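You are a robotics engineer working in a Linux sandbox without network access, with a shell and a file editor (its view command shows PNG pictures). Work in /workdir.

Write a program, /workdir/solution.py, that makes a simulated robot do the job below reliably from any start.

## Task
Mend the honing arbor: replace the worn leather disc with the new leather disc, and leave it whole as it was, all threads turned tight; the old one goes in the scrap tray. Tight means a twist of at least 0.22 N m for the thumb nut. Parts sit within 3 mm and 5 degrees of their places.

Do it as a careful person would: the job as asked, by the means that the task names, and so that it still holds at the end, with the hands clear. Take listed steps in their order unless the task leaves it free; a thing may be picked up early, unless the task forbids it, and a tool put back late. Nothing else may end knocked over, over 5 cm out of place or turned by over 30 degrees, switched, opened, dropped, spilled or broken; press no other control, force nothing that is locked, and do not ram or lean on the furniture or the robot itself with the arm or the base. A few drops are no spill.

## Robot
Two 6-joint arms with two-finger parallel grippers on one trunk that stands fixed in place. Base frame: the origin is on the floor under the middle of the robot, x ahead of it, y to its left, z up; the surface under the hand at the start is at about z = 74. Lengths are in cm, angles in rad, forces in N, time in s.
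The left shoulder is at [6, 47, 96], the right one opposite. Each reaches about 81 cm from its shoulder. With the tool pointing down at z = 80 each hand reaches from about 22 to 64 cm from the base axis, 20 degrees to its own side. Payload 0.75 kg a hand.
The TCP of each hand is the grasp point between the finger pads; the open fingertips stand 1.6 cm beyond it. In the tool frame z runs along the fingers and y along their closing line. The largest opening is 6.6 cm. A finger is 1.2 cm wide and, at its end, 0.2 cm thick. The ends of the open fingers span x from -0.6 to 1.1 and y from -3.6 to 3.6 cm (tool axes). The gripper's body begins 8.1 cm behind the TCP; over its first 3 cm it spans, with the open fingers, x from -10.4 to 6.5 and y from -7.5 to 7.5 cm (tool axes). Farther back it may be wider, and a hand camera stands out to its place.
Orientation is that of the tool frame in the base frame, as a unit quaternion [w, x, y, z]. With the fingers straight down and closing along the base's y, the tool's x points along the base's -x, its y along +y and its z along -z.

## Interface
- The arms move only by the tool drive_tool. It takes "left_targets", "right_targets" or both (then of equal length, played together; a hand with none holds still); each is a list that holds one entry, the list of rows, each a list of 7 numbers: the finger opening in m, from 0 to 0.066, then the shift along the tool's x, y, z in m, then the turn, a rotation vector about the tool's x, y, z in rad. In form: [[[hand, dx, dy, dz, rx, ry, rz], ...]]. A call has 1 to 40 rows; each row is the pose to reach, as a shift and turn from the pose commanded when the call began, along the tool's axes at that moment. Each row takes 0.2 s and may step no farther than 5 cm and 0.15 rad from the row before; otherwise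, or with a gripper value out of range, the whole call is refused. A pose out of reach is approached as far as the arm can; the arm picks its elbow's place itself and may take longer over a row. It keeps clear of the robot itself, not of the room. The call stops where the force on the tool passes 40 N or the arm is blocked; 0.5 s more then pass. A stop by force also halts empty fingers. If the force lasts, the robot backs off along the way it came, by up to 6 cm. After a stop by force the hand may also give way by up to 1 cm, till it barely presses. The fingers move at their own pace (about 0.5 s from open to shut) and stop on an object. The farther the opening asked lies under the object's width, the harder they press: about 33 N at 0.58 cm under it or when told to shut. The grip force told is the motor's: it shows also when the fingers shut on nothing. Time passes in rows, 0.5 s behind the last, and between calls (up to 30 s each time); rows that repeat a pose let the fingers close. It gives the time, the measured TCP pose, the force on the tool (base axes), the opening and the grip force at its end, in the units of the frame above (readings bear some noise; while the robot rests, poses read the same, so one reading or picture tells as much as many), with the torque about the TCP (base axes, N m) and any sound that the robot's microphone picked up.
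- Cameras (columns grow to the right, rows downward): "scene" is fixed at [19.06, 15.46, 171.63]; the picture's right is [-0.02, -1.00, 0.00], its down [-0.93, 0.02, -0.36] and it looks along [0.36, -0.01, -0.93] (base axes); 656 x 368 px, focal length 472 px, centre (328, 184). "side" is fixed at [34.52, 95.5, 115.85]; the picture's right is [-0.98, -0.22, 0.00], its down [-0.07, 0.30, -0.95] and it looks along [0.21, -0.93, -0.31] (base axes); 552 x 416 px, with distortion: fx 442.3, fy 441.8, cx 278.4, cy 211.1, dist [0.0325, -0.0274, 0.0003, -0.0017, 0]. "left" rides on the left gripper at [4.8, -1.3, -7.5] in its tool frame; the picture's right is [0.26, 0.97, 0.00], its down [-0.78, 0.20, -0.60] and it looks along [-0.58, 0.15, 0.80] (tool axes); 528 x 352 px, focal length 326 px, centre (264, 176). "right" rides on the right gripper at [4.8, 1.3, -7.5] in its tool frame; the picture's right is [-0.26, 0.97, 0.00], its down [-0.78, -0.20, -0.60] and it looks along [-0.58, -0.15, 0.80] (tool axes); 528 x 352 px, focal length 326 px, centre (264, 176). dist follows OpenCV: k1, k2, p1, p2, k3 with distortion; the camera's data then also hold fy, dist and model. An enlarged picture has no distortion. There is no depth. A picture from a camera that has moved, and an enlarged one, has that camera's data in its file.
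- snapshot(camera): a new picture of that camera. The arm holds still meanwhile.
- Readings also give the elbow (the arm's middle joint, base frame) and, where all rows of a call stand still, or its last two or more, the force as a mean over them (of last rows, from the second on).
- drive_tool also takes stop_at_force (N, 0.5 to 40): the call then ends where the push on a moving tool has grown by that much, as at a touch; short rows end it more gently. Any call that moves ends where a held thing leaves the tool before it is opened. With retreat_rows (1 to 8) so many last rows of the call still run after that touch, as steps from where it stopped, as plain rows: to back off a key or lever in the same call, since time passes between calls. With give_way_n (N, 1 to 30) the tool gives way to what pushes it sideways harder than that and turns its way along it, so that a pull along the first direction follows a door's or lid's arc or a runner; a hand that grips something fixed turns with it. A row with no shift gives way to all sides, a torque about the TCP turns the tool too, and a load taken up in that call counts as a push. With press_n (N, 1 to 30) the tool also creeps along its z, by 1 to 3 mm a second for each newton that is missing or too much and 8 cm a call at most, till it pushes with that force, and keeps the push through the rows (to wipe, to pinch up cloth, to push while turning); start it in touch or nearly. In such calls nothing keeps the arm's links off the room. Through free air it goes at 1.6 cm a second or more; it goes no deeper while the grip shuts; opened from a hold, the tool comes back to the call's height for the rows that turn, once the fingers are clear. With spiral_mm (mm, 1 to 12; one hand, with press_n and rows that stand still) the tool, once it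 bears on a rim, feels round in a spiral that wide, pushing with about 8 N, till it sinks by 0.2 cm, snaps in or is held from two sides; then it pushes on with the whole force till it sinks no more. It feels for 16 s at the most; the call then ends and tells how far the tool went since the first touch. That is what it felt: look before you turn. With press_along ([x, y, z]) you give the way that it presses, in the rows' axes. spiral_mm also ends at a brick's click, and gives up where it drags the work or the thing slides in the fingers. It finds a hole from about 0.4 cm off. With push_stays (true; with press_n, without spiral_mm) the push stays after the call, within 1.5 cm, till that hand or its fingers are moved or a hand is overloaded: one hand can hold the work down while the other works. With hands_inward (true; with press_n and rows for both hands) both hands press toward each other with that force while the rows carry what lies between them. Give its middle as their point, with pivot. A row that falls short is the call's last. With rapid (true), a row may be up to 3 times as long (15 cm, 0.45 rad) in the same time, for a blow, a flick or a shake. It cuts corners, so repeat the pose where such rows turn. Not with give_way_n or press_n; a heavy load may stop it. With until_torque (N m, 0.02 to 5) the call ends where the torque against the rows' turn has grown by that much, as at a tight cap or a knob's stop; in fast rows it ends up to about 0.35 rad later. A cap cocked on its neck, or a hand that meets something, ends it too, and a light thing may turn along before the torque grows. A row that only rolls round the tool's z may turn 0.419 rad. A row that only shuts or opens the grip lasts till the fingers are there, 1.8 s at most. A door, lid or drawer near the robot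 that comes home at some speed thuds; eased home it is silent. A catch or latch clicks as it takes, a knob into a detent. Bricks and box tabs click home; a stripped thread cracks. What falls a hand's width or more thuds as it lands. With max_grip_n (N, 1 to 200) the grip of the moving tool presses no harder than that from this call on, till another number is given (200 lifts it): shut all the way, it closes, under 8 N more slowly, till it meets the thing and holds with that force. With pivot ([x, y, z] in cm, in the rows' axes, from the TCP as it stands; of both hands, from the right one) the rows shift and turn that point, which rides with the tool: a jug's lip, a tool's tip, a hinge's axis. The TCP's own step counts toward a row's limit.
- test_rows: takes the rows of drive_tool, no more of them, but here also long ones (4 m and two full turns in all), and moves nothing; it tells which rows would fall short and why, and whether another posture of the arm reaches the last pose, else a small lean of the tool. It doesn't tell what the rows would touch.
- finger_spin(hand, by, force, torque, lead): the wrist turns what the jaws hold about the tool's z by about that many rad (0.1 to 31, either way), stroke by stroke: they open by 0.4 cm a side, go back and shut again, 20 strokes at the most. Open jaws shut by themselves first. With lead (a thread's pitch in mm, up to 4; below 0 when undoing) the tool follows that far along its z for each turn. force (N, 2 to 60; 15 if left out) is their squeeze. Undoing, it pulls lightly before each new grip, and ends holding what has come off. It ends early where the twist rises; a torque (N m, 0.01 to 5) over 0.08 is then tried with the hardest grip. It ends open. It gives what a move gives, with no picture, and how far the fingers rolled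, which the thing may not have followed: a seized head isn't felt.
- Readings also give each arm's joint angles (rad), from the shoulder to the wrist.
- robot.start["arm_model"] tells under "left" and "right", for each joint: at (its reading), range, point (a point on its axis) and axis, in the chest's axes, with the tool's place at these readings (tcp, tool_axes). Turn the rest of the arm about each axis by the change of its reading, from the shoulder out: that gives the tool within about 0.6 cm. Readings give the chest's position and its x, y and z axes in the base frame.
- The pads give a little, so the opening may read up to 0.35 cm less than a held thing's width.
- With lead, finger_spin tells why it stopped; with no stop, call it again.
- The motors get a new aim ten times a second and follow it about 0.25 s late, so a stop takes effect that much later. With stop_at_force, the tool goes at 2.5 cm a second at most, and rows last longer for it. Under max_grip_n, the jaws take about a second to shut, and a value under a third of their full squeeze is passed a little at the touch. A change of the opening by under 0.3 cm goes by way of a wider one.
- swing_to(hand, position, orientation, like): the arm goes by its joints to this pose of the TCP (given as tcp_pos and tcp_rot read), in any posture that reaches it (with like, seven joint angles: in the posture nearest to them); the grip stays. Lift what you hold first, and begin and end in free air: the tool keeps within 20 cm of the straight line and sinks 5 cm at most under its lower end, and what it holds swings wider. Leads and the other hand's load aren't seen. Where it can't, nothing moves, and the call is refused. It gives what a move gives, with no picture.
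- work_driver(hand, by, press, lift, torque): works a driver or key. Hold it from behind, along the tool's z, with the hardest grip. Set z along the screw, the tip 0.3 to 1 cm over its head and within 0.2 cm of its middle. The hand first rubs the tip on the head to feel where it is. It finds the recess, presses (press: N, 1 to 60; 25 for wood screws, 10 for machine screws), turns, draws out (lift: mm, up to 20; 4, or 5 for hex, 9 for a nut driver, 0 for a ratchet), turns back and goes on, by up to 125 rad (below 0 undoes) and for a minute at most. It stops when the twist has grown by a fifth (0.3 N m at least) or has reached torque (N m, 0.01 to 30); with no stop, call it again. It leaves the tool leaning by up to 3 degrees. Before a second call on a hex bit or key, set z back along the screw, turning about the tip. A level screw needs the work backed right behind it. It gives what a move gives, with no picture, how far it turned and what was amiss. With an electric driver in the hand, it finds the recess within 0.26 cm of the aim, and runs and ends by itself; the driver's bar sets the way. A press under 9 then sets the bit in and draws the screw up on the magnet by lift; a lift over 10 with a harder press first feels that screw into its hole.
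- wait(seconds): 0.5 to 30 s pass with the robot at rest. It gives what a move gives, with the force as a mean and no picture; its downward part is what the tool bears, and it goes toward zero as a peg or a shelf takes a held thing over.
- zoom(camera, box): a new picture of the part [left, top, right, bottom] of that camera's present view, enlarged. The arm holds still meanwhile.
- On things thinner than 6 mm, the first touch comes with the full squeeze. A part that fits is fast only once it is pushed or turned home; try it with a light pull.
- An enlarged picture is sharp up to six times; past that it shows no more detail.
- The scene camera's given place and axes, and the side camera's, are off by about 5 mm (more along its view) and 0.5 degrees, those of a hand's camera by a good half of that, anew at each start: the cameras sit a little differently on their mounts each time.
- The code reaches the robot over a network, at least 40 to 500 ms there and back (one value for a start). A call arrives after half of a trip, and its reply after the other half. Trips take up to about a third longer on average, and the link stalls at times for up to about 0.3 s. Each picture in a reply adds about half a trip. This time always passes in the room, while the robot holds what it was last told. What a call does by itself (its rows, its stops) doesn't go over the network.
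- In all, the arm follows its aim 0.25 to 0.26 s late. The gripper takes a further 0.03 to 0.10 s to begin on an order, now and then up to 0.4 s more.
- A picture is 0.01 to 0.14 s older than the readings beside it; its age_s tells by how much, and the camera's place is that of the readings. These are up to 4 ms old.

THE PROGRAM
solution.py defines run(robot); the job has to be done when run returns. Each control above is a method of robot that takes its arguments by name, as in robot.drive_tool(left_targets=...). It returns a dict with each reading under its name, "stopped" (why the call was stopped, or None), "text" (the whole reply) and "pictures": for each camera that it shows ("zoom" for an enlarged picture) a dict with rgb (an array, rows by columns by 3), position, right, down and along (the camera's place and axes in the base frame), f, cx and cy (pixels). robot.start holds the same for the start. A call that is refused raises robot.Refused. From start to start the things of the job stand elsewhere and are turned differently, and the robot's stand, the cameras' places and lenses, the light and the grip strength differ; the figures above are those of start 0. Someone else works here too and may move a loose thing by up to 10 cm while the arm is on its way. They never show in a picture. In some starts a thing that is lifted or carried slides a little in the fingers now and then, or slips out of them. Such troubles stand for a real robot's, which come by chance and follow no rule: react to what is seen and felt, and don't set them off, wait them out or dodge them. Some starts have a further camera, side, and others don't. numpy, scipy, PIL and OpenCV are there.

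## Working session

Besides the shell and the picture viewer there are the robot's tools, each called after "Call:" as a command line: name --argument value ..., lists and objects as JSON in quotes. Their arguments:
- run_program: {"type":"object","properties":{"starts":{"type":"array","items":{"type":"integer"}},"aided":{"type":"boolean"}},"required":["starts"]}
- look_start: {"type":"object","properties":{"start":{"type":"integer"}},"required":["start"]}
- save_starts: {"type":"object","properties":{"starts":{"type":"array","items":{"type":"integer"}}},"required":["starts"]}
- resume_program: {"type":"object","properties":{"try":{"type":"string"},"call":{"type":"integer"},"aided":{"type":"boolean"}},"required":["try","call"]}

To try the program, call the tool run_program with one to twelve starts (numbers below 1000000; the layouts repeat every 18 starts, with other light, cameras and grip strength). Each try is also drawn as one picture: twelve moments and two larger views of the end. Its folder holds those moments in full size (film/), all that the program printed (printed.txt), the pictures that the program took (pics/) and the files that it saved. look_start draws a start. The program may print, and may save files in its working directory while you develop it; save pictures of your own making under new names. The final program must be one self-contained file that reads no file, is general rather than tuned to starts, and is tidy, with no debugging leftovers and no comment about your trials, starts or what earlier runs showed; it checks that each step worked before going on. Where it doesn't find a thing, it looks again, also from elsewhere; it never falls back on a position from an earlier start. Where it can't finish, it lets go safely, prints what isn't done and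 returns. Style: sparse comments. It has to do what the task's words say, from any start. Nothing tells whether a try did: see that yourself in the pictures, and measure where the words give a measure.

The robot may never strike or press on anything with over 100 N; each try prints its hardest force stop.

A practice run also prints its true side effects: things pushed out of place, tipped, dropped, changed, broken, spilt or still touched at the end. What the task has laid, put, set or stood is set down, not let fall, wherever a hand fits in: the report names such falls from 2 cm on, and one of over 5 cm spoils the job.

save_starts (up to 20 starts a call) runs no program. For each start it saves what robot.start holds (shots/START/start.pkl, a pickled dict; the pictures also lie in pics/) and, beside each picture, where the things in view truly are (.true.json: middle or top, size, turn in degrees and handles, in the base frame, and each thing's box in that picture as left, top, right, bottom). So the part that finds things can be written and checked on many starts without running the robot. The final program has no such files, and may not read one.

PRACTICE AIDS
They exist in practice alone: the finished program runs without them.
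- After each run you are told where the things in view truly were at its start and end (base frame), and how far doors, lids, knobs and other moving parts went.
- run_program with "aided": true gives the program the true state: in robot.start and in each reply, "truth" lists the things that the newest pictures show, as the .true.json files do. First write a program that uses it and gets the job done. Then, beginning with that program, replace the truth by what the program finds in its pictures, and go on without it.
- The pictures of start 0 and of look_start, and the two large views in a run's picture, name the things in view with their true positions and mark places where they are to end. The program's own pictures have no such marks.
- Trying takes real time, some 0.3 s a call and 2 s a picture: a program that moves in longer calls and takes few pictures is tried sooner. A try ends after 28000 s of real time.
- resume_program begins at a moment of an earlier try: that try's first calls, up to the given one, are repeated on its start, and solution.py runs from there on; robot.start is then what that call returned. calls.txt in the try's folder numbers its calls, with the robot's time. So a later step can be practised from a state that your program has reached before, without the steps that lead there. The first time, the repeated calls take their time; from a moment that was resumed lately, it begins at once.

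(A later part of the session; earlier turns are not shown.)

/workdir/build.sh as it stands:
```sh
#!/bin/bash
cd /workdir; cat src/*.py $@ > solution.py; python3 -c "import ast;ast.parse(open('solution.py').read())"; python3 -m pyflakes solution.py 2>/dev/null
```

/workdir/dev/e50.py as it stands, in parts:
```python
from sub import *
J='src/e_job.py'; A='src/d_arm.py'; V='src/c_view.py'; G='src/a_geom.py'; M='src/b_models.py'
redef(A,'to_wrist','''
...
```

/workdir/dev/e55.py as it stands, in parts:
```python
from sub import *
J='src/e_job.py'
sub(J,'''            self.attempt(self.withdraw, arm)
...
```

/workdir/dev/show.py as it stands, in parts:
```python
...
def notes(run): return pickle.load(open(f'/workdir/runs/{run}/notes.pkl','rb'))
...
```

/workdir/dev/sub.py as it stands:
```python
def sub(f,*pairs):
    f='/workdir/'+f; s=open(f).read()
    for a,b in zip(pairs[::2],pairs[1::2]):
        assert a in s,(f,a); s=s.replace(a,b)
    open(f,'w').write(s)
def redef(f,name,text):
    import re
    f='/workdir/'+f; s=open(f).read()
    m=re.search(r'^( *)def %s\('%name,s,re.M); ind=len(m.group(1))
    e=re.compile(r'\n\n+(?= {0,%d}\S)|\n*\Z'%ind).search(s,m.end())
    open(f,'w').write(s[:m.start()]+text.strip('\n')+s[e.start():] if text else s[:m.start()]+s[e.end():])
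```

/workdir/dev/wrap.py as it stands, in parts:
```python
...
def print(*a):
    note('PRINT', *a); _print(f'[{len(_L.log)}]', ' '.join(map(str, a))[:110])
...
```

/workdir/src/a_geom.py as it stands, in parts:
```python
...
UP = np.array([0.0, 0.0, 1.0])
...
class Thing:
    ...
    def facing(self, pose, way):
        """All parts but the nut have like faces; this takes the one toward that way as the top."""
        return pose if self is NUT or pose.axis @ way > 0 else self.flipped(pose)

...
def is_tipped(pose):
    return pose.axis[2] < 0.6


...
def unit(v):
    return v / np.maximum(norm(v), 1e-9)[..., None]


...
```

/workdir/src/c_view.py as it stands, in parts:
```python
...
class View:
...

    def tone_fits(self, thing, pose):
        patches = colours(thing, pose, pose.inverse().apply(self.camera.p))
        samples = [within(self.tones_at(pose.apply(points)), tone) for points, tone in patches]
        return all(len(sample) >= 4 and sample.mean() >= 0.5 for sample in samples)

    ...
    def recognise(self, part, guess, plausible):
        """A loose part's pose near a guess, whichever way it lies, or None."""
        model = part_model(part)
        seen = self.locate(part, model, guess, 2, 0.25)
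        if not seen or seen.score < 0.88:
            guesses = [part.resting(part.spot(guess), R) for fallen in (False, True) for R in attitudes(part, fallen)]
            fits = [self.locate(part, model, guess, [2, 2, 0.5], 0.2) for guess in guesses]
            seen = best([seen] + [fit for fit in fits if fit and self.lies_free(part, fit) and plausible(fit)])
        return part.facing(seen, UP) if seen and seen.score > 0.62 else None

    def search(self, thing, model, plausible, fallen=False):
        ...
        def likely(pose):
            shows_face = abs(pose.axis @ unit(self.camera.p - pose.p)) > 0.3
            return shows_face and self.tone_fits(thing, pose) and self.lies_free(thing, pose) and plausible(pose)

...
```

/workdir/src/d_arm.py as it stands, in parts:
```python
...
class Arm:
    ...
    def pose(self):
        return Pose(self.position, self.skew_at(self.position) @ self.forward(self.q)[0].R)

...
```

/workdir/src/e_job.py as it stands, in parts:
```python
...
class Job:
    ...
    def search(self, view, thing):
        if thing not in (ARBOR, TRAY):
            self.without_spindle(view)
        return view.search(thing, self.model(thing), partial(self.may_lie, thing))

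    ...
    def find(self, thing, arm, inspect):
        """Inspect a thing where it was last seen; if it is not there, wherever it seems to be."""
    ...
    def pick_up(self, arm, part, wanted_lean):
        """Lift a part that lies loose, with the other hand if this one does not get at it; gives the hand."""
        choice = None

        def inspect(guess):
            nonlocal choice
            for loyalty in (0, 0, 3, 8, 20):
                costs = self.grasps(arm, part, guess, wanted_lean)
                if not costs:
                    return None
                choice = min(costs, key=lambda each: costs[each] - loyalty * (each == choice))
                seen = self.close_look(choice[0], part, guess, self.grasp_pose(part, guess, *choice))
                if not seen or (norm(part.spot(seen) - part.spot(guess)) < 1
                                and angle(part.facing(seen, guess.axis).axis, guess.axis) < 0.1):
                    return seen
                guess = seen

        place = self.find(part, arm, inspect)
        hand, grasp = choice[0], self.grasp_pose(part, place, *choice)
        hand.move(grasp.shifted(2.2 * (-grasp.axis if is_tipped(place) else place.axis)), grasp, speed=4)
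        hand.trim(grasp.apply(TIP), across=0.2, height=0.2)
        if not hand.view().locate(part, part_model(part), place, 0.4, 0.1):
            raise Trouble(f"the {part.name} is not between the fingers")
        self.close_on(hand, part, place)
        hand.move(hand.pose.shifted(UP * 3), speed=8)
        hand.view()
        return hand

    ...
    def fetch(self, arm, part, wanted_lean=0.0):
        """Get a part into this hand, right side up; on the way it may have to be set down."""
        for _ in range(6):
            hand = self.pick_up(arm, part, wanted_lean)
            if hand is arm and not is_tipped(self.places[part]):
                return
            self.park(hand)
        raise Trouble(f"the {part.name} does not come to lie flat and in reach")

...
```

View /workdir/dev/m.png

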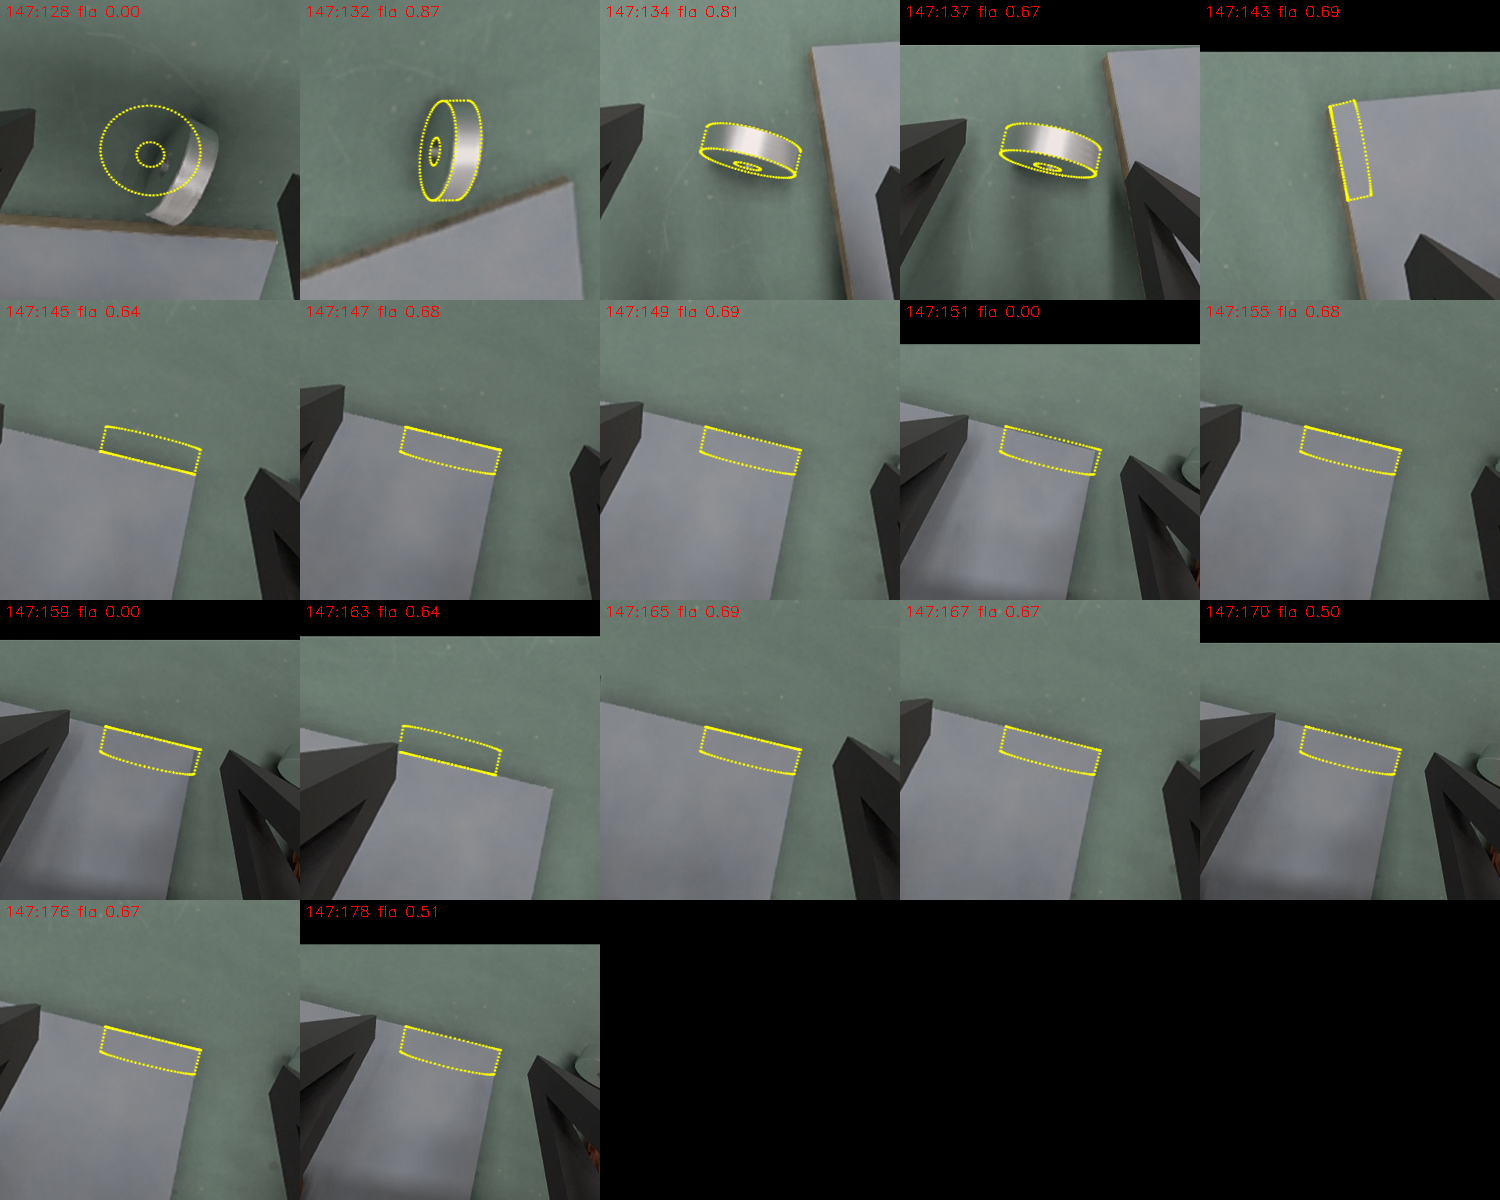

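```bash
cd /workdir/dev; cat > e56.py <<'EOF'
from sub import *
J='src/e_job.py'
sub(J,'''        place = self.find(part, arm, inspect)
''','''        place = self.find(part, arm, inspect)
        if place.score < 0.85:
            del self.places[part]  # a doubtful sighting gets one try
''', 'not is_tipped(self.places[part])', 'not is_tipped(hand.held)')
sub('src/c_view.py', '''        return part.facing(seen, UP) if seen and seen.score > 0.62 else None
''','''        if seen and seen.score > (0.62 if self.sees_face(seen) else 0.75):
            return part.facing(seen, UP)
''','''            shows_face = abs(pose.axis @ unit(self.camera.p - pose.p)) > 0.3
            return shows_face and self''','''            return self.sees_face(pose) and self''','''    def tone_fits(self''','''    def sees_face(self, pose):
        return abs(pose.axis @ unit(self.camera.p - pose.p)) > 0.3

    def tone_fits(self''')
EOF
python3 e56.py; cd ..; ./nt 023_start149 131 170 'nudge|withdraw|search.*None|trim|loc.* arbor' 170; echo; ./nt 023_start155 298 335 'nudge|withdraw|search.*None|trim' 170
```

```text
[131 279s] DROP flange edge [36. 37.91 0. ] | true [34.8, 39.7, 75.9] y-11 t90
[131 279s] PRINT Trouble: injected drop
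[131 279s] == take_off flange
[132 281s] grip 6.600 6.590
[133 284s] move l [42.4 9.3 93.5] err [-0.05 0.05 -0.31] lean 0 q [-0.05 1.46 0.18]
[134 284s] on_spindle flange False 0.000
[134 284s] == pick_up left flange
[134 284s] grasps 71 l(0.00 0.0)0.4 l(0.00 -0.5)0.7
[135 289s] move l [33.8 38.6 81. ] err [0.17 -0.09 0.13] lean 0 q [-0.09 0.66 0.12]
[136 289s] recognise flange None | true [34.8, 39.7, 75.9] y-11 t90
[138 289s] search flange [34.76 41.44 74.87] tilt [-27.8 -19.9] s 0.83 | true [34.8, 39.7, 75.9] y-11 t90
[138 289s] grasps 22 l(-0.20 0.0)1.0 l(-0.40 0.0)1.2
[139 296s] move l [30.3 39.1 80.4] err [0.09 -0.04 0.01] lean 30 q [-0.91 0.75 1.37]
[140 296s] recognise flange [35.52 38.98 76.25] tilt [-18.1 -54.3] s 0.79 | true [34.8, 39.7, 75.9] y-11 t90
[140 296s] grasps 77 l(-0.70 -0.5)5.1 l(-0.70 -1.0)5.4
[141 303s] move l [34.6 36.4 82.4] err [0.06 -0.15 0.07] lean 40 q [-0.76 1.12 -0.59]
[142 303s] recognise flange [35.53 38.28 77.05] tilt [16.2 54.9] s 0.95 | true [34.8, 39.7, 75.9] y-11 t90
[143 306s] move l [35.4 37.9 77.7] err [0.11 -0.2 0.04] lean 40 q [-0.82 1.02 -0.5 ]
[145 308s] loc flange [35.6 38.48 76.33] tilt [16.3 54.9] s 0.73 | true [34.8, 39.7, 75.9] y-11 t90
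[146 309s] grip 2.500 3.360
[147 311s] move l [35.4 37.9 81.1] err [0.02 -0.11 -0.03] lean 40 q [-0.78 1.09 -0.57]
[148 311s] loc flange [35.73 39.33 79.79] tilt [-16. -55.] s 0.80 | true [34.8, 39.6, 78.5] y-11 t90
[148 311s] == park left
[150 322s] move l [35.7 23.8 81.1] err [-0.04 -0.02 -0. ] lean 40 q [-0.81 1.12 2.41]
[151 322s] loc flange [36.52 24.6 79.21] tilt [5.9 7.1] s 0.99 | true [36.1, 26.2, 79.0] y174 t8
[151 322s] == set_down left
[152 324s] STOP drive_tool stopped in row 10 (left hand): the held thing left the tool; the commanded pose is now the measured one
[152 324s] PRINT Trouble: the left arm stopped in row 10 (left hand): the held thing left the tool; the commanded pose is now the measured one
[152 324s] == take_off flange
[153 326s] grip 6.600 6.560
[155 333s] move l [42.5 9.3 93.5] err [-0.06 0.01 -0.19] lean 0 q [-0.06 1.46 0.18]
[156 333s] on_spindle flange False 0.000
[156 333s] == pick_up left flange
[156 333s] grasps 63 l(0.00 -1.5)1.2 l(0.00 -1.0)1.4
[157 338s] move l [36.7 25.5 81. ] err [0.22 0. 0.12] lean 0 q [-0.08 0.79 -1.48]
[158 338s] recognise flange None | true [38.2, 28.4, 74.5] y159 t0
[160 338s] search flange [37.67 29.22 73.81] tilt [0. 0.] s 1.00 | true [38.2, 28.4, 74.5] y159 t0
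[160 338s] grasps 68 l(0.00 0.5)0.4 l(0.00 1.0)1.0
[161 347s] move l [35.4 29.3 80.8] err [0.16 0.02 0.18] lean 0 q [-0.08 0.74 0.62]
[162 347s] recognise flange [38.18 27.96 73.96] tilt [0.4 1.2] s 1.00 | true [38.2, 28.4, 74.5] y159 t0
[162 347s] grasps 64 l(0.00 0.5)1.0 l(0.00 -1.5)1.2
[163 349s] move l [35.9 28.1 81. ] err [-0.13 0.03 0.07] lean 0 q [-0.08 0.76 0.62]
[164 349s] recognise flange [38.33 27.95 73.95] tilt [0.1 0.6] s 1.00 | true [38.2, 28.4, 74.5] y159 t0
[165 352s] move l [38.6 28. 75.9] err [-0.27 0.19 -0.19] lean 0 q [-0.1 0.65 0.6 ]
[168 356s] loc flange [38.34 28.15 73.98] tilt [0.3 0.5] s 0.98 | true [38.2, 28.4, 74.5] y159 t0
[169 357s] grip 2.500 3.650
[170 359s] move l [38.7 27.9 78.9] err [0.01 0. -0.11] lean 0 q [-0.09 0.73 0.59]

[302 577s] loc felt [57.12 18.87 89.52] tilt [0.4 0.2] s 0.99 | true [57.2, 18.9, 90.3] y-51 t1
[303 579s] dip [-0.08 -0.01 -0.83] aim [0.11 -0.06 14.9 ] hold [0.14 -0.01 2.29] | true [57.1, 18.9, 89.1] y-51 t1 [57.1, 18.8, 81.5] y-53 t0
[304 581s] move l [57.1 18.9 88.6] err [0.06 -0.08 1.12] lean 2 q [0.04 1.51 -0.02]
[305 584s] wiggle [57.04 18.85 87.53]
[306 586s] move l [57.1 18.9 88.6] err [0.07 -0.08 1.03] lean 2 q [0.05 1.51 -0.02]
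[307 589s] wiggle [57.09 18.76 87.39]
[308 591s] move l [57.2 18.8 88.6] err [0.01 0.01 1.04] lean 3 q [0.06 1.47 -0.02]
[309 594s] wiggle [57.14 18.74 87.39]
[310 595s] move l [57.2 18.8 88.6] err [0. 0.01 1.04] lean 4 q [0.06 1.45 -0.03]
[311 598s] wiggle [57.14 18.73 87.42]
[312 600s] move l [57.2 18.8 88.6] err [0.02 0.01 1.03] lean 4 q [0.05 1.44 -0.03]
[313 603s] wiggle [57.11 18.76 87.39]
[314 605s] move l [57.1 18.8 88.6] err [0.02 0. 1.03] lean 5 q [0.05 1.41 -0.03]
[315 608s] wiggle [57.15 18.73 87.47]
[315 608s] seat 2.624
[316 609s] grip 6.600 6.570
[317 612s] move l [53.4 11.8 93.6] err [0.13 -0.01 0.12] lean 4 q [0.02 1.59 0.13]
[318 612s] loc arbor [56.42 19.07 74.06] tilt [0.8 -0.2] s 0.63 | true [57.1, 18.8, 81.5] y-53 t0
[318 612s] loc arbor [56.42 19.09 74.06] tilt [0.7 -0.6] s 0.93 | true [57.1, 18.8, 81.5] y-53 t0
[318 612s] loc arbor [56.4 19.08 74.06] tilt [0.8 -0.3] s 0.64 | true [57.1, 18.8, 81.5] y-53 t0
[318 612s] on_spindle felt True 2.700
[318 612s] PRINT Trouble: the felt is not in its place
[318 612s] == put_on felt
[319 614s] move l [53.4 11.7 93.6] err [0.07 -0.03 0.79] lean 5 q [0.02 1.59 0.13]
[320 614s] loc arbor [56.37 19.06 74.06] tilt [0.8 -0.2] s 0.64 | true [57.1, 18.8, 81.5] y-53 t0
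[320 614s] loc arbor [56.36 19.11 74.06] tilt [0.7 -0.5] s 0.96 | true [57.1, 18.8, 81.5] y-53 t0
[320 614s] loc arbor [56.35 19.09 74.06] tilt [0.8 -0.3] s 0.66 | true [57.1, 18.8, 81.5] y-53 t0
[320 614s] on_spindle felt True 2.700
[321 616s] move l [56.5 19.1 92.9] err [0.08 0.04 0.23] lean 2 q [0.02 1.57 -0.01]
[322 616s] loc arbor [56.88 18.89 74.14] tilt [0.7 -0.3] s 0.97 | true [57.1, 18.8, 81.5] y-53 t0
[323 619s] move l [57.2 18.7 89.7] err [0.15 -0.07 0.91] lean 3 q [0.02 1.5 -0.01]
[329 627s] grip 3.500 4.560
[330 629s] move l [57.2 18.7 88.6] err [0.07 -0.03 1.13] lean 3 q [0.02 1.48 -0.01]
[331 632s] wiggle [57.13 18.72 87.37]
[332 634s] move l [57.3 18.6 88.6] err [0. 0.01 1.14] lean 3 q [0.03 1.46 -0.01]
[333 637s] wiggle [57.16 18.72 87.38]
[334 638s] move l [57.3 18.7 88.6] err [0. 0.01 1.14] lean 4 q [0.03 1.44 -0.01]
[335 641s] wiggle [57.14 18.71 87.28]
```

```bash
cd /workdir; ./nt 023_start155 335 346 'nudge|withdraw|search.*None|trim' 170; cat > dev/st.py <<'EOF'
import glob,sys,re
for f in sorted(sum((glob.glob(f'/workdir/runs/{a}*/notes.txt') for a in sys.argv[1:]),[])):
    out=[];cur=None
    for l in open(f):
        m=re.search(r'== (put_on (\w+)|tighten|scrap)',l)
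        if m:
            cur=[m.group(2) or m.group(1),0,0,'']
            if m.group(2): out.append(cur)
        if cur and '] dip' in l: cur[1]+=1
        if cur and '] wiggle' in l: cur[2]+=1
    tw=re.findall(r'twist (\S+)',open(f).read())
    print(f.split('/')[3],*[f"{c[0][:4]} d{c[1]}"+(f" w{c[2]}" if c[2] else '') for c in out],'twist '+(tw[-1] if tw else ''),sep=' | ')
EOF
python3 dev/st.py 017 018 022 023
```

```text
[335 641s] wiggle [57.14 18.71 87.28]
[336 643s] move l [57.3 18.7 88.6] err [0. 0.02 0.35] lean 4 q [0.03 1.41 -0.01]
[337 645s] move l [57.3 18.7 86.8] err [0.01 -0.01 0.31] lean 4 q [0.03 1.35 -0.01]
[337 645s] seat 0.014
[338 646s] grip 6.600 6.550
[339 649s] move l [53.5 11.7 93.6] err [0.1 -0. -0.58] lean 4 q [0.02 1.59 0.13]
[340 649s] loc arbor [56.44 19.05 74.06] tilt [0.7 -0.3] s 0.91 | true [57.1, 18.8, 81.5] y-53 t0
[340 649s] loc arbor [56.43 19.02 74.06] tilt [0.6 -0.2] s 0.69 | true [57.1, 18.8, 81.5] y-53 t0
[340 649s] loc arbor [56.43 19.04 74.06] tilt [0.7 -0.3] s 0.60 | true [57.1, 18.8, 81.5] y-53 t0
[340 649s] on_spindle felt True 0.000
[340 649s] == put_on flange
[340 649s] == pick_up left flange
[340 649s] grasps 67 l(0.04 0.0)0.0 l(0.04 -0.5)0.3
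[341 654s] move l [30. 34.8 81. ] err [0.24 -0.18 0.23] lean 3 q [0.05 0.55 -0.06]
[342 654s] recognise flange [32.28 33.59 74.11] tilt [0. 0.4] s 1.00 | true [32.3, 33.3, 74.5] y18 t0
[343 657s] move l [32.4 33.5 76.1] err [0.15 0.01 0.16] lean 3 q [0.06 0.41 -0.07]
[344 657s] loc flange [32.29 33.39 74.13] tilt [-0.1 -0.5] s 0.98 | true [32.3, 33.3, 74.5] y18 t0
[345 658s] grip 2.500 3.600
[346 660s] move l [32.6 33.5 79.3] err [0.26 -0.12 0.22] lean 3 q [0.05 0.52 -0.05]
017_start0 | twist -0.039
017_start1 | new d1 | felt d1 | flan d1 | thum d2 | twist 0.413
017_start10 | twist 0.017
017_start11 | twist -0.016
017_start16 | twist -0.017
017_start2 | twist -0.033
017_start7 | new d2 | felt d1 | flan d0 | flan d1 | thum d2 | twist 0.429
017_start8 | twist 0.013
018_start108 | new d1 w1 | felt d2 | flan d1 w1 | thum d2 | twist 0.453
018_start109 | new d1 | felt d1 w1 | flan d1 | thum d2 | twist 0.426
018_start110 | new d1 | felt d1 | flan d1 | thum d2 | twist 0.434
018_start115 | new d1 | felt d1 w1 | flan d1 | thum d2 | twist 0.452
018_start116 | new d1 | felt d1 w1 | flan d1 | thum d2 | twist 0.431
018_start117 | twist -0.010
018_start118 | new d2 | felt d1 w1 | flan d1 w1 | thum d2 | twist 0.472
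018_start119 | twist -0.032
018_start121 | new d2 | felt d1 w1 | flan d1 | thum d3 | twist 0.401
018_start122 | new d1 | felt d1 | flan d1 w1 | thum d2 | twist 0.411
018_start123 | new d1 | felt d1 | flan d1 w1 | thum d2 | twist 0.420
018_start125 | new d1 | felt d1 | flan d16 | flan d16 | flan d14 w5 | flan d0 | flan d0 | twist -0.019
022_start111 | new d1 | felt d1 | flan d1 | thum d2 | twist 0.404
022_start112 | new d1 | felt d1 | flan d1 | thum d2 | twist 0.418
022_start113 | new d3 | felt d1 | flan d2 | thum d2 | twist 0.432
022_start114 | new d1 | felt d2 | flan d1 | thum d2 | twist 0.431
022_start116 | new d1 | felt d1 | flan d1 | thum d2 | twist 0.463
022_start117 | new d1 | felt d1 | flan d1 | thum d2 | twist 0.418
022_start119 | new d1 | felt d1 | flan d1 | thum d2 | twist 0.472
022_start120 | new d1 | felt d1 | flan d1 w2 | thum d2 | twist 0.408
022_start124 | new d1 | felt d1 | flan d1 | thum d2 | twist 0.429
022_start125 | new d1 | felt d1 w1 | flan d1 | thum d2 | twist 0.441
022_start137 | new d2 w1 | felt d2 | flan d1 | thum d2 | twist 0.428
022_start140 | new d1 w1 | felt d1 w1 | flan d1 | thum d2 | twist 0.402
023_start146 | twist 0.051
023_start147 | twist -0.033
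023_start149 | new d1 w1 | felt d1 w1 | flan d1 | thum d2 | twist 0.424
023_start153 | new d1 w1 | felt d1 | flan d2 w3 | thum d2 | twist 0.492
023_start154 | new d2 w1 | felt d2 | flan d1 w1 | thum d2 | twist 0.419
023_start155 | new d1 w1 | felt d1 w6 | felt d0 w3 | flan d2 | thum d2 | twist 0.409
023_start158 | new d1 | felt d1 w1 | flan d1 w1 | thum d3 | twist 0.437
023_start159 | twist -0.011
```

```bash
cd /workdir; ./build.sh dev/wrap.py; cp -r src dev/src_024
```

```text
(no output)
```

Call:
run_program --starts '[211,212,217,220,221,232,234,241,242,246,251,254]' --aided true

```text
start 211: the program ran to its end; ended at 528 s after 290 calls; force stops 0; side effects: none; picture: runs/024_start211/film.png
truly, at the start (base frame, cm): arbor foot middle [43.8, 6.6, 81.5], turned -47.0 degrees; reeded disc middle [43.8, 6.6, 80.1], turned -47.0 degrees; brass spacer middle [43.8, 6.6, 81.8], turned -47.0 degrees; leather disc middle [40.6, 39.7, 75.8], turned -46.0 degrees; felt disc middle [43.8, 6.6, 85.5], turned -47.0 degrees; flange middle [43.8, 6.6, 86.9], turned -47.0 degrees; thumb nut middle [43.8, 6.6, 88.4], turned -47.0 degrees; worn leather disc middle [43.8, 6.6, 83.6], turned -47.0 degrees; scrap tray top [49.0, -14.0, 74.4], turned -90.0 degrees; scrap tray middle [49.0, -14.0, 75.7], turned -90.0 degrees
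truly, at the end (base frame, cm): arbor foot middle [43.9, 6.8, 81.5], turned -46.0 degrees; reeded disc middle [43.9, 6.8, 80.1], turned -46.0 degrees; brass spacer middle [43.9, 6.8, 81.8], turned -46.0 degrees; leather disc middle [43.9, 6.8, 83.6], turned -59.0 degrees; felt disc middle [43.9, 6.7, 85.5], turned -45.0 degrees; flange middle [43.9, 6.8, 86.9], turned -45.0 degrees; thumb nut middle [43.9, 6.8, 88.4], turned 26.0 degrees; worn leather disc middle [48.9, -14.1, 75.4], turned -130.0 degrees; scrap tray top [49.0, -14.0, 74.4], turned -90.0 degrees; disc board middle [52.2, 40.7, 74.4], turned -90.0 degrees; orange t-shirt middle [49.1, 62.7, 78.3], its own corners (two of the hem, then the upper outer ends) [[50.0, 53.3, 74.4], [47.4, 63.7, 74.2], [61.9, 54.7, 75.1], [42.5, 56.2, 74.1]], the middle of its top edge [52.4, 73.7, 74.4], 12% lying open; scrap tray middle [49.0, -14.0, 75.7], turned -90.0 degrees
[110] Trouble: the left arm stopped in row 10 (left hand): the held thing left the tool; the commanded pose is now t
[267] Trouble: the right arm stopped in row 10 (right hand): the held thing left the tool; the commanded pose is now
real 957 cpu 19 sim 528.0

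start 212: the program ran to its end; ended at 559 s after 288 calls; force stops 0; side effects: none; picture: runs/024_start212/film.png
truly, at the start (base frame, cm): arbor foot middle [51.4, 11.5, 81.5], turned -126.0 degrees; reeded disc middle [51.4, 11.5, 80.1], turned -126.0 degrees; brass spacer middle [51.4, 11.5, 81.8], turned -126.0 degrees; leather disc middle [44.5, 32.8, 75.9], turned 21.0 degrees; felt disc middle [51.4, 11.5, 85.5], turned -126.0 degrees; flange middle [51.4, 11.5, 86.9], turned -126.0 degrees; thumb nut middle [51.4, 11.5, 88.4], turned -126.0 degrees; worn leather disc middle [51.4, 11.5, 83.6], turned -126.0 degrees; scrap tray top [50.8, -13.1, 74.4], turned -101.0 degrees; scrap tray middle [50.8, -13.1, 75.7], turned -101.0 degrees; disc board middle [52.3, 35.6, 74.4], turned -96.0 degrees
truly, at the end (base frame, cm): arbor foot middle [51.3, 11.9, 81.5], turned -123.0 degrees; reeded disc middle [51.3, 11.9, 80.1], turned -124.0 degrees; brass spacer middle [51.3, 11.9, 81.8], turned -124.0 degrees; leather disc middle [51.3, 11.9, 83.6], turned 10.0 degrees; felt disc middle [51.3, 11.9, 85.5], turned -124.0 degrees; flange middle [51.3, 11.9, 86.9], turned -113.0 degrees; thumb nut middle [51.3, 11.9, 88.4], turned -29.0 degrees; worn leather disc middle [50.7, -13.4, 75.4], turned -170.0 degrees; scrap tray top [50.8, -13.1, 74.4], turned -101.0 degrees; disc board middle [52.3, 35.6, 74.4], turned -96.0 degrees; orange t-shirt middle [49.1, 62.7, 78.3], its own corners (two of the hem, then the upper outer ends) [[50.0, 53.3, 74.4], [47.4, 63.7, 74.2], [61.9, 54.7, 75.1], [42.5, 56.2, 74.1]], the middle of its top edge [52.4, 73.7, 74.4], 12% lying open; scrap tray middle [50.8, -13.1, 75.7], turned -101.0 degrees
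real 1006 cpu 18 sim 558.7

start 217: the program ran to its end; ended at 520 s after 295 calls; force stops 0; side effects: none; picture: runs/024_start217/film.png
truly, at the start (base frame, cm): arbor foot middle [43.4, 12.3, 81.5], turned -61.0 degrees; reeded disc middle [43.4, 12.3, 80.1], turned -61.0 degrees; brass spacer middle [43.4, 12.3, 81.8], turned -61.0 degrees; leather disc middle [54.0, 40.4, 75.9], turned -34.0 degrees; felt disc middle [43.4, 12.3, 85.5], turned -61.0 degrees; flange middle [43.4, 12.3, 86.9], turned -61.0 degrees; thumb nut middle [43.4, 12.3, 88.4], turned -61.0 degrees; worn leather disc middle [43.4, 12.3, 83.6], turned -61.0 degrees; scrap tray top [49.9, -13.3, 74.4], turned -95.0 degrees; disc board middle [53.3, 38.5, 74.4], turned -87.0 degrees; scrap tray middle [49.9, -13.3, 75.7], turned -95.0 degrees
truly, at the end (base frame, cm): arbor foot middle [43.4, 12.4, 81.5], turned -61.0 degrees; reeded disc middle [43.4, 12.4, 80.1], turned -60.0 degrees; brass spacer middle [43.4, 12.4, 81.8], turned -61.0 degrees; leather disc middle [43.4, 12.4, 83.6], turned -68.0 degrees; felt disc middle [43.4, 12.4, 85.5], turned -4.0 degrees; flange middle [43.4, 12.4, 86.9], turned -58.0 degrees; thumb nut middle [43.4, 12.4, 88.4], turned 46.0 degrees; worn leather disc middle [46.6, -12.9, 75.4], turned -125.0 degrees; scrap tray top [49.2, -13.0, 74.4], turned -95.0 degrees; disc board middle [53.3, 38.5, 74.4], turned -87.0 degrees; orange t-shirt middle [49.1, 62.7, 78.3], its own corners (two of the hem, then the upper outer ends) [[50.0, 53.3, 74.4], [47.4, 63.7, 74.2], [61.9, 54.7, 75.1], [42.5, 56.2, 74.1]], the middle of its top edge [52.4, 73.7, 74.4], 12% lying open; scrap tray middle [49.2, -13.0, 75.7], turned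 -95.0 degrees
[153] Trouble: the felt disc is not between the fingers
real 917 cpu 18 sim 519.7

start 220: the program ran to its end; ended at 504 s after 264 calls; force stops 0; side effects: none; picture: runs/024_start220/film.png
truly, at the start (base frame, cm): arbor foot middle [45.6, 12.1, 81.5], turned -76.0 degrees; reeded disc middle [45.6, 12.1, 80.1], turned -76.0 degrees; brass spacer middle [45.6, 12.1, 81.8], turned -76.0 degrees; leather disc middle [57.5, 28.8, 75.9], turned 151.0 degrees; felt disc middle [45.6, 12.1, 85.5], turned -76.0 degrees; flange middle [45.6, 12.1, 86.9], turned -76.0 degrees; thumb nut middle [45.6, 12.1, 88.4], turned -76.0 degrees; worn leather disc middle [45.6, 12.1, 83.6], turned -76.0 degrees; scrap tray top [54.7, -8.6, 74.4], turned -89.0 degrees; scrap tray middle [54.7, -8.6, 75.7], turned -89.0 degrees; disc board middle [59.9, 36.7, 74.4], turned -114.0 degrees
truly, at the end (base frame, cm): arbor foot middle [45.5, 12.1, 81.5], turned -76.0 degrees; reeded disc middle [45.5, 12.1, 80.1], turned -76.0 degrees; brass spacer middle [45.5, 12.1, 81.8], turned -76.0 degrees; leather disc middle [45.5, 12.1, 83.6], turned 128.0 degrees; felt disc middle [45.5, 12.1, 85.5], turned -85.0 degrees; flange middle [45.5, 12.1, 86.9], turned -86.0 degrees; thumb nut middle [45.5, 12.1, 88.4], turned -16.0 degrees; worn leather disc middle [55.0, -8.5, 75.4], turned -178.0 degrees; scrap tray top [54.7, -8.6, 74.4], turned -89.0 degrees; disc board middle [59.9, 36.7, 74.4], turned -114.0 degrees; orange t-shirt middle [54.1, 62.7, 78.3], its own corners (two of the hem, then the upper outer ends) [[55.0, 53.3, 74.4], [52.4, 63.7, 74.2], [66.9, 54.7, 75.1], [47.5, 56.2, 74.1]], the middle of its top edge [57.4, 73.7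, 74.4], 12% lying open
real 921 cpu 19 sim 504.1

start 221: the program ran to its end; ended at 494 s after 272 calls; force stops 0; side effects: none; picture: runs/024_start221/film.png
truly, at the start (base frame, cm): arbor foot middle [46.9, 15.9, 81.5], turned -104.0 degrees; reeded disc middle [46.9, 15.9, 80.1], turned -104.0 degrees; brass spacer middle [46.9, 15.9, 81.8], turned -104.0 degrees; leather disc middle [50.4, 42.3, 75.9], turned 42.0 degrees; felt disc middle [46.9, 15.9, 85.5], turned -104.0 degrees; flange middle [46.9, 15.9, 86.9], turned -104.0 degrees; thumb nut middle [46.9, 15.9, 88.4], turned -104.0 degrees; worn leather disc middle [46.9, 15.9, 83.6], turned -104.0 degrees; scrap tray top [50.1, -9.4, 74.4], turned -77.0 degrees; scrap tray middle [50.1, -9.4, 75.7], turned -77.0 degrees; disc board middle [51.5, 40.4, 74.4], turned -97.0 degrees
truly, at the end (base frame, cm): arbor foot middle [46.9, 15.9, 81.5], turned -104.0 degrees; reeded disc middle [46.9, 15.9, 80.1], turned -105.0 degrees; brass spacer middle [46.9, 15.9, 81.8], turned -105.0 degrees; leather disc middle [46.8, 15.9, 83.6], turned 10.0 degrees; felt disc middle [46.9, 15.9, 85.5], turned -107.0 degrees; flange middle [46.9, 15.9, 86.9], turned -108.0 degrees; thumb nut middle [46.9, 15.9, 88.4], turned 38.0 degrees; worn leather disc middle [50.3, -9.1, 75.4], turned -151.0 degrees; scrap tray top [50.1, -9.4, 74.4], turned -77.0 degrees; disc board middle [51.5, 40.4, 74.4], turned -97.0 degrees; orange t-shirt middle [49.1, 67.7, 78.3], its own corners (two of the hem, then the upper outer ends) [[50.0, 58.3, 74.4], [47.4, 68.7, 74.2], [61.9, 59.7, 75.1], [42.5, 61.2, 74.1]], the middle of its top edge [52.4, 78.7, 74.4], 12% lying open
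real 886 cpu 17 sim 493.5

start 232: the program ran to its end; ended at 505 s after 273 calls; force stops 0; side effects: none; picture: runs/024_start232/film.png
truly, at the start (base frame, cm): arbor foot middle [44.5, 7.2, 81.5], turned -61.0 degrees; reeded disc middle [44.5, 7.2, 80.1], turned -61.0 degrees; brass spacer middle [44.5, 7.2, 81.8], turned -61.0 degrees; leather disc middle [41.3, 35.6, 75.8], turned -160.0 degrees; felt disc middle [44.5, 7.2, 85.5], turned -61.0 degrees; flange middle [44.5, 7.2, 86.9], turned -61.0 degrees; thumb nut middle [44.5, 7.2, 88.4], turned -61.0 degrees; worn leather disc middle [44.5, 7.2, 83.6], turned -61.0 degrees; scrap tray top [50.9, -13.6, 74.4], turned -90.0 degrees; scrap tray middle [50.9, -13.6, 75.7], turned -90.0 degrees; disc board middle [52.3, 39.2, 74.4], turned -85.0 degrees
truly, at the end (base frame, cm): arbor foot middle [44.5, 7.3, 81.5], turned -60.0 degrees; reeded disc middle [44.5, 7.3, 80.1], turned -60.0 degrees; brass spacer middle [44.5, 7.3, 81.8], turned -60.0 degrees; leather disc middle [44.5, 7.3, 83.6], turned 172.0 degrees; felt disc middle [44.5, 7.3, 85.5], turned -60.0 degrees; flange middle [44.5, 7.3, 86.9], turned -60.0 degrees; thumb nut middle [44.5, 7.3, 88.4], turned -32.0 degrees; worn leather disc middle [51.0, -13.4, 75.4], turned -158.0 degrees; scrap tray top [50.9, -13.6, 74.4], turned -90.0 degrees; disc board middle [52.3, 39.2, 74.4], turned -85.0 degrees; orange t-shirt middle [49.1, 62.7, 78.3], its own corners (two of the hem, then the upper outer ends) [[50.0, 53.3, 74.4], [47.4, 63.7, 74.2], [61.9, 54.7, 75.1], [42.5, 56.2, 74.1]], the middle of its top edge [52.4, 73.7, 74.4], 12% lying open; scrap tray middle [50.9, -13.6, 75.7], turned -90.0 degrees
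real 901 cpu 23 sim 504.9

start 234: the program ran to its end; ended at 539 s after 294 calls; force stops 0; side effects: none; picture: runs/024_start234/film.png
truly, at the start (base frame, cm): arbor foot middle [48.3, 21.4, 81.5], turned -91.0 degrees; reeded disc middle [48.3, 21.4, 80.1], turned -91.0 degrees; brass spacer middle [48.3, 21.4, 81.8], turned -91.0 degrees; leather disc middle [44.0, 42.8, 75.6], turned 67.0 degrees; felt disc middle [48.3, 21.4, 85.5], turned -91.0 degrees; flange middle [48.3, 21.4, 86.9], turned -91.0 degrees; thumb nut middle [48.3, 21.4, 88.4], turned -91.0 degrees; worn leather disc middle [48.3, 21.4, 83.6], turned -91.0 degrees; scrap tray top [49.1, -1.3, 74.4], turned -104.0 degrees; scrap tray middle [49.1, -1.3, 75.7], turned -104.0 degrees; disc board middle [56.2, 45.5, 74.4], turned -83.0 degrees
truly, at the end (base frame, cm): arbor foot middle [48.2, 21.3, 81.5], turned -92.0 degrees; reeded disc middle [48.2, 21.3, 80.1], turned -92.0 degrees; brass spacer middle [48.2, 21.3, 81.8], turned -93.0 degrees; leather disc middle [48.2, 21.3, 83.6], turned 71.0 degrees; felt disc middle [48.2, 21.3, 85.5], turned -93.0 degrees; flange middle [48.2, 21.3, 86.9], turned -104.0 degrees; thumb nut middle [48.2, 21.3, 88.4], turned 41.0 degrees; worn leather disc middle [48.8, -0.7, 75.4], turned -135.0 degrees; scrap tray top [49.1, -1.3, 74.4], turned -104.0 degrees; disc board middle [56.2, 45.5, 74.4], turned -83.0 degrees; orange t-shirt middle [54.1, 67.7, 78.3], its own corners (two of the hem, then the upper outer ends) [[55.0, 58.3, 74.4], [52.4, 68.7, 74.2], [66.9, 59.7, 75.1], [47.5, 61.2, 74.1]], the middle of its top edge [57.4, 78.7, 74.4], 12% lying open
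real 1005 cpu 18 sim 539.4

start 241: the program ran to its end; ended at 523 s after 293 calls; force stops 0; side effects: none; picture: runs/024_start241/film.png
truly, at the start (base frame, cm): arbor foot middle [42.7, 10.9, 81.5], turned -88.0 degrees; reeded disc middle [42.7, 10.9, 80.1], turned -88.0 degrees; brass spacer middle [42.7, 10.9, 81.8], turned -88.0 degrees; leather disc middle [62.4, 15.7, 75.0], turned 108.0 degrees; felt disc middle [42.7, 10.9, 85.5], turned -88.0 degrees; flange middle [42.7, 10.9, 86.9], turned -88.0 degrees; thumb nut middle [42.7, 10.9, 88.4], turned -88.0 degrees; worn leather disc middle [42.7, 10.9, 83.6], turned -88.0 degrees; scrap tray top [49.1, -13.6, 74.4], turned -88.0 degrees; scrap tray middle [49.1, -13.6, 75.7], turned -88.0 degrees; disc board middle [54.5, 38.6, 74.4], turned -74.0 degrees
truly, at the end (base frame, cm): arbor foot middle [42.7, 10.9, 81.5], turned -88.0 degrees; reeded disc middle [42.7, 10.8, 80.1], turned -88.0 degrees; brass spacer middle [42.7, 10.8, 81.8], turned -88.0 degrees; leather disc middle [42.6, 10.9, 83.6], turned 120.0 degrees; felt disc middle [42.6, 10.9, 85.5], turned -90.0 degrees; flange middle [42.7, 10.9, 86.9], turned -90.0 degrees; thumb nut middle [42.7, 10.9, 88.4], turned -3.0 degrees; worn leather disc middle [49.4, -13.9, 75.4], turned -127.0 degrees; scrap tray top [49.1, -13.6, 74.4], turned -88.0 degrees; disc board middle [54.5, 38.6, 74.4], turned -74.0 degrees; orange t-shirt middle [49.1, 62.7, 78.3], its own corners (two of the hem, then the upper outer ends) [[50.0, 53.3, 74.4], [47.4, 63.7, 74.2], [61.9, 54.7, 75.1], [42.5, 56.2, 74.1]], the middle of its top edge [52.4, 73.7, 74.4], 12% lying open; scrap tray middle [49.1, -13.6, 75.7], turned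 -88.0 degrees
[97] Trouble: the worn leather disc has left the fingers
real 908 cpu 21 sim 522.6

start 242: the program ran to its end; ended at 475 s after 258 calls; force stops 0; side effects: none; picture: runs/024_start242/film.png
truly, at the start (base frame, cm): arbor foot middle [44.0, 14.7, 81.5], turned -91.0 degrees; reeded disc middle [44.0, 14.7, 80.1], turned -91.0 degrees; brass spacer middle [44.0, 14.7, 81.8], turned -91.0 degrees; leather disc middle [40.7, 31.6, 75.8], turned 48.0 degrees; felt disc middle [44.0, 14.7, 85.5], turned -91.0 degrees; flange middle [44.0, 14.7, 86.9], turned -91.0 degrees; thumb nut middle [44.0, 14.7, 88.4], turned -91.0 degrees; worn leather disc middle [44.0, 14.7, 83.6], turned -91.0 degrees; scrap tray top [50.9, -12.1, 74.4], turned -87.0 degrees; scrap tray middle [50.9, -12.1, 75.7], turned -87.0 degrees; disc board middle [52.3, 36.2, 74.4], turned -89.0 degrees
truly, at the end (base frame, cm): arbor foot middle [43.8, 14.7, 81.5], turned -92.0 degrees; reeded disc middle [43.8, 14.7, 80.1], turned -92.0 degrees; brass spacer middle [43.8, 14.7, 81.8], turned -92.0 degrees; leather disc middle [43.8, 14.7, 83.6], turned 3.0 degrees; felt disc middle [43.8, 14.7, 85.5], turned -87.0 degrees; flange middle [43.8, 14.7, 86.9], turned -89.0 degrees; thumb nut middle [43.8, 14.7, 88.4], turned 15.0 degrees; worn leather disc middle [50.7, -12.1, 75.4], turned -160.0 degrees; scrap tray top [50.9, -12.1, 74.4], turned -87.0 degrees; disc board middle [52.3, 36.2, 74.4], turned -89.0 degrees; orange t-shirt middle [49.1, 62.7, 78.3], its own corners (two of the hem, then the upper outer ends) [[50.0, 53.3, 74.4], [47.4, 63.7, 74.2], [61.9, 54.7, 75.1], [42.5, 56.2, 74.1]], the middle of its top edge [52.4, 73.7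, 74.4], 12% lying open; scrap tray middle [50.9, -12.1, 75.7], turned -87.0 degrees
real 857 cpu 20 sim 475.0

start 246: the program ran to its end; ended at 492 s after 265 calls; force stops 0; side effects: none; picture: runs/024_start246/film.png
truly, at the start (base frame, cm): arbor foot middle [42.2, 6.4, 81.5], turned -150.0 degrees; reeded disc middle [42.2, 6.4, 80.1], turned -150.0 degrees; brass spacer middle [42.2, 6.4, 81.8], turned -150.0 degrees; leather disc middle [42.1, 36.4, 75.9], turned 44.0 degrees; felt disc middle [42.2, 6.4, 85.5], turned -150.0 degrees; flange middle [42.2, 6.4, 86.9], turned -150.0 degrees; thumb nut middle [42.2, 6.4, 88.4], turned -150.0 degrees; worn leather disc middle [42.2, 6.4, 83.6], turned -150.0 degrees; scrap tray top [50.2, -16.1, 74.4], turned -83.0 degrees; scrap tray middle [50.2, -16.1, 75.7], turned -83.0 degrees; disc board middle [51.9, 31.6, 74.4], turned -96.0 degrees
truly, at the end (base frame, cm): arbor foot middle [42.2, 6.4, 81.5], turned -150.0 degrees; reeded disc middle [42.2, 6.4, 80.1], turned -150.0 degrees; brass spacer middle [42.2, 6.4, 81.8], turned -150.0 degrees; leather disc middle [42.2, 6.3, 83.6], turned 10.0 degrees; felt disc middle [42.2, 6.3, 85.5], turned -179.0 degrees; flange middle [42.2, 6.3, 86.9], turned -149.0 degrees; thumb nut middle [42.2, 6.4, 88.4], turned -60.0 degrees; worn leather disc middle [46.5, -16.6, 75.4], turned 146.0 degrees; scrap tray top [49.5, -16.0, 74.4], turned -83.0 degrees; orange t-shirt middle [49.1, 57.7, 78.3], its own corners (two of the hem, then the upper outer ends) [[50.0, 48.3, 74.4], [47.4, 58.7, 74.2], [61.9, 49.7, 75.1], [42.5, 51.2, 74.1]], the middle of its top edge [52.4, 68.7, 74.4], 12% lying open; disc board middle [51.9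, 31.6, 74.4], turned -96.0 degrees; scrap tray middle [49.5, -16.0, 75.7], turned -83.0 degrees
real 904 cpu 18 sim 492.3

start 251: the program ran to its end; ended at 578 s after 274 calls; force stops 0; side effects: none; picture: runs/024_start251/film.png
truly, at the start (base frame, cm): arbor foot middle [48.2, 9.1, 81.5], turned -120.0 degrees; reeded disc middle [48.2, 9.1, 80.1], turned -120.0 degrees; brass spacer middle [48.2, 9.1, 81.8], turned -120.0 degrees; leather disc middle [60.5, 28.5, 75.9], turned 77.0 degrees; felt disc middle [48.2, 9.1, 85.5], turned -120.0 degrees; flange middle [48.2, 9.1, 86.9], turned -120.0 degrees; thumb nut middle [48.2, 9.1, 88.4], turned -120.0 degrees; worn leather disc middle [48.2, 9.1, 83.6], turned -120.0 degrees; scrap tray top [55.5, -13.9, 74.4], turned -80.0 degrees; scrap tray middle [55.5, -13.9, 75.7], turned -80.0 degrees; disc board middle [56.5, 37.9, 74.4], turned -90.0 degrees
truly, at the end (base frame, cm): arbor foot middle [48.2, 9.2, 81.5], turned -119.0 degrees; reeded disc middle [48.2, 9.2, 80.1], turned -119.0 degrees; brass spacer middle [48.3, 9.3, 81.8], turned -119.0 degrees; leather disc middle [48.2, 9.3, 83.6], turned 85.0 degrees; felt disc middle [48.2, 9.2, 85.5], turned -119.0 degrees; flange middle [48.2, 9.2, 86.9], turned -119.0 degrees; thumb nut middle [48.2, 9.2, 88.4], turned -26.0 degrees; worn leather disc middle [55.4, -13.4, 75.4], turned -166.0 degrees; scrap tray top [55.5, -13.9, 74.4], turned -80.0 degrees; disc board middle [56.5, 37.9, 74.4], turned -90.0 degrees; orange t-shirt middle [54.1, 62.7, 78.3], its own corners (two of the hem, then the upper outer ends) [[55.0, 53.3, 74.4], [52.4, 63.7, 74.2], [66.9, 54.7, 75.1], [47.5, 56.2, 74.1]], the middle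 of its top edge [57.4, 73.7, 74.4], 12% lying open
real 955 cpu 18 sim 578.1

start 254: the program ran to its end; ended at 527 s after 253 calls; force stops 0; side effects: none; picture: runs/024_start254/film.png
truly, at the start (base frame, cm): arbor foot middle [44.7, 21.6, 81.5], turned -89.0 degrees; reeded disc middle [44.7, 21.6, 80.1], turned -89.0 degrees; brass spacer middle [44.7, 21.6, 81.8], turned -89.0 degrees; leather disc middle [59.1, 15.9, 75.0], turned 6.0 degrees; felt disc middle [44.7, 21.6, 85.5], turned -89.0 degrees; flange middle [44.7, 21.6, 86.9], turned -89.0 degrees; thumb nut middle [44.7, 21.6, 88.4], turned -89.0 degrees; worn leather disc middle [44.7, 21.6, 83.6], turned -89.0 degrees; scrap tray top [55.1, -3.4, 74.4], turned -121.0 degrees; disc board middle [59.9, 42.0, 74.4], turned -84.0 degrees; scrap tray middle [55.1, -3.4, 75.7], turned -121.0 degrees; orange t-shirt middle [54.1, 67.7, 78.3], its own corners (two of the hem, then the upper outer ends) [[55.0, 58.3, 74.4], [52.4, 68.7, 74.2], [66.9, 59.7, 75.1], [47.5, 61.2, 74.1]], the middle of its top edge [57.4, 78.7, 74.4], 12% lying open
truly, at the end (base frame, cm): arbor foot middle [44.6, 21.6, 81.5], turned -90.0 degrees; reeded disc middle [44.6, 21.6, 80.1], turned -90.0 degrees; brass spacer middle [44.6, 21.6, 81.8], turned -90.0 degrees; leather disc middle [44.6, 21.6, 83.6], turned 31.0 degrees; felt disc middle [44.6, 21.6, 85.5], turned -89.0 degrees; flange middle [44.6, 21.6, 86.9], turned -88.0 degrees; thumb nut middle [44.6, 21.6, 88.4], turned -22.0 degrees; worn leather disc middle [55.2, -3.2, 75.4], turned -133.0 degrees; scrap tray top [55.1, -3.4, 74.4], turned -121.0 degrees; disc board middle [59.9, 42.0, 74.4], turned -84.0 degrees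; orange t-shirt middle [54.1, 67.7, 78.3], its own corners (two of the hem, then the upper outer ends) [[55.0, 58.3, 74.4], [52.4, 68.7, 74.2], [66.9, 59.7, 75.1], [47.5, 61.2, 74.1]], the middle of its top edge [57.4, 78.7, 74.4], 12% lying open
real 939 cpu 18 sim 526.6
```

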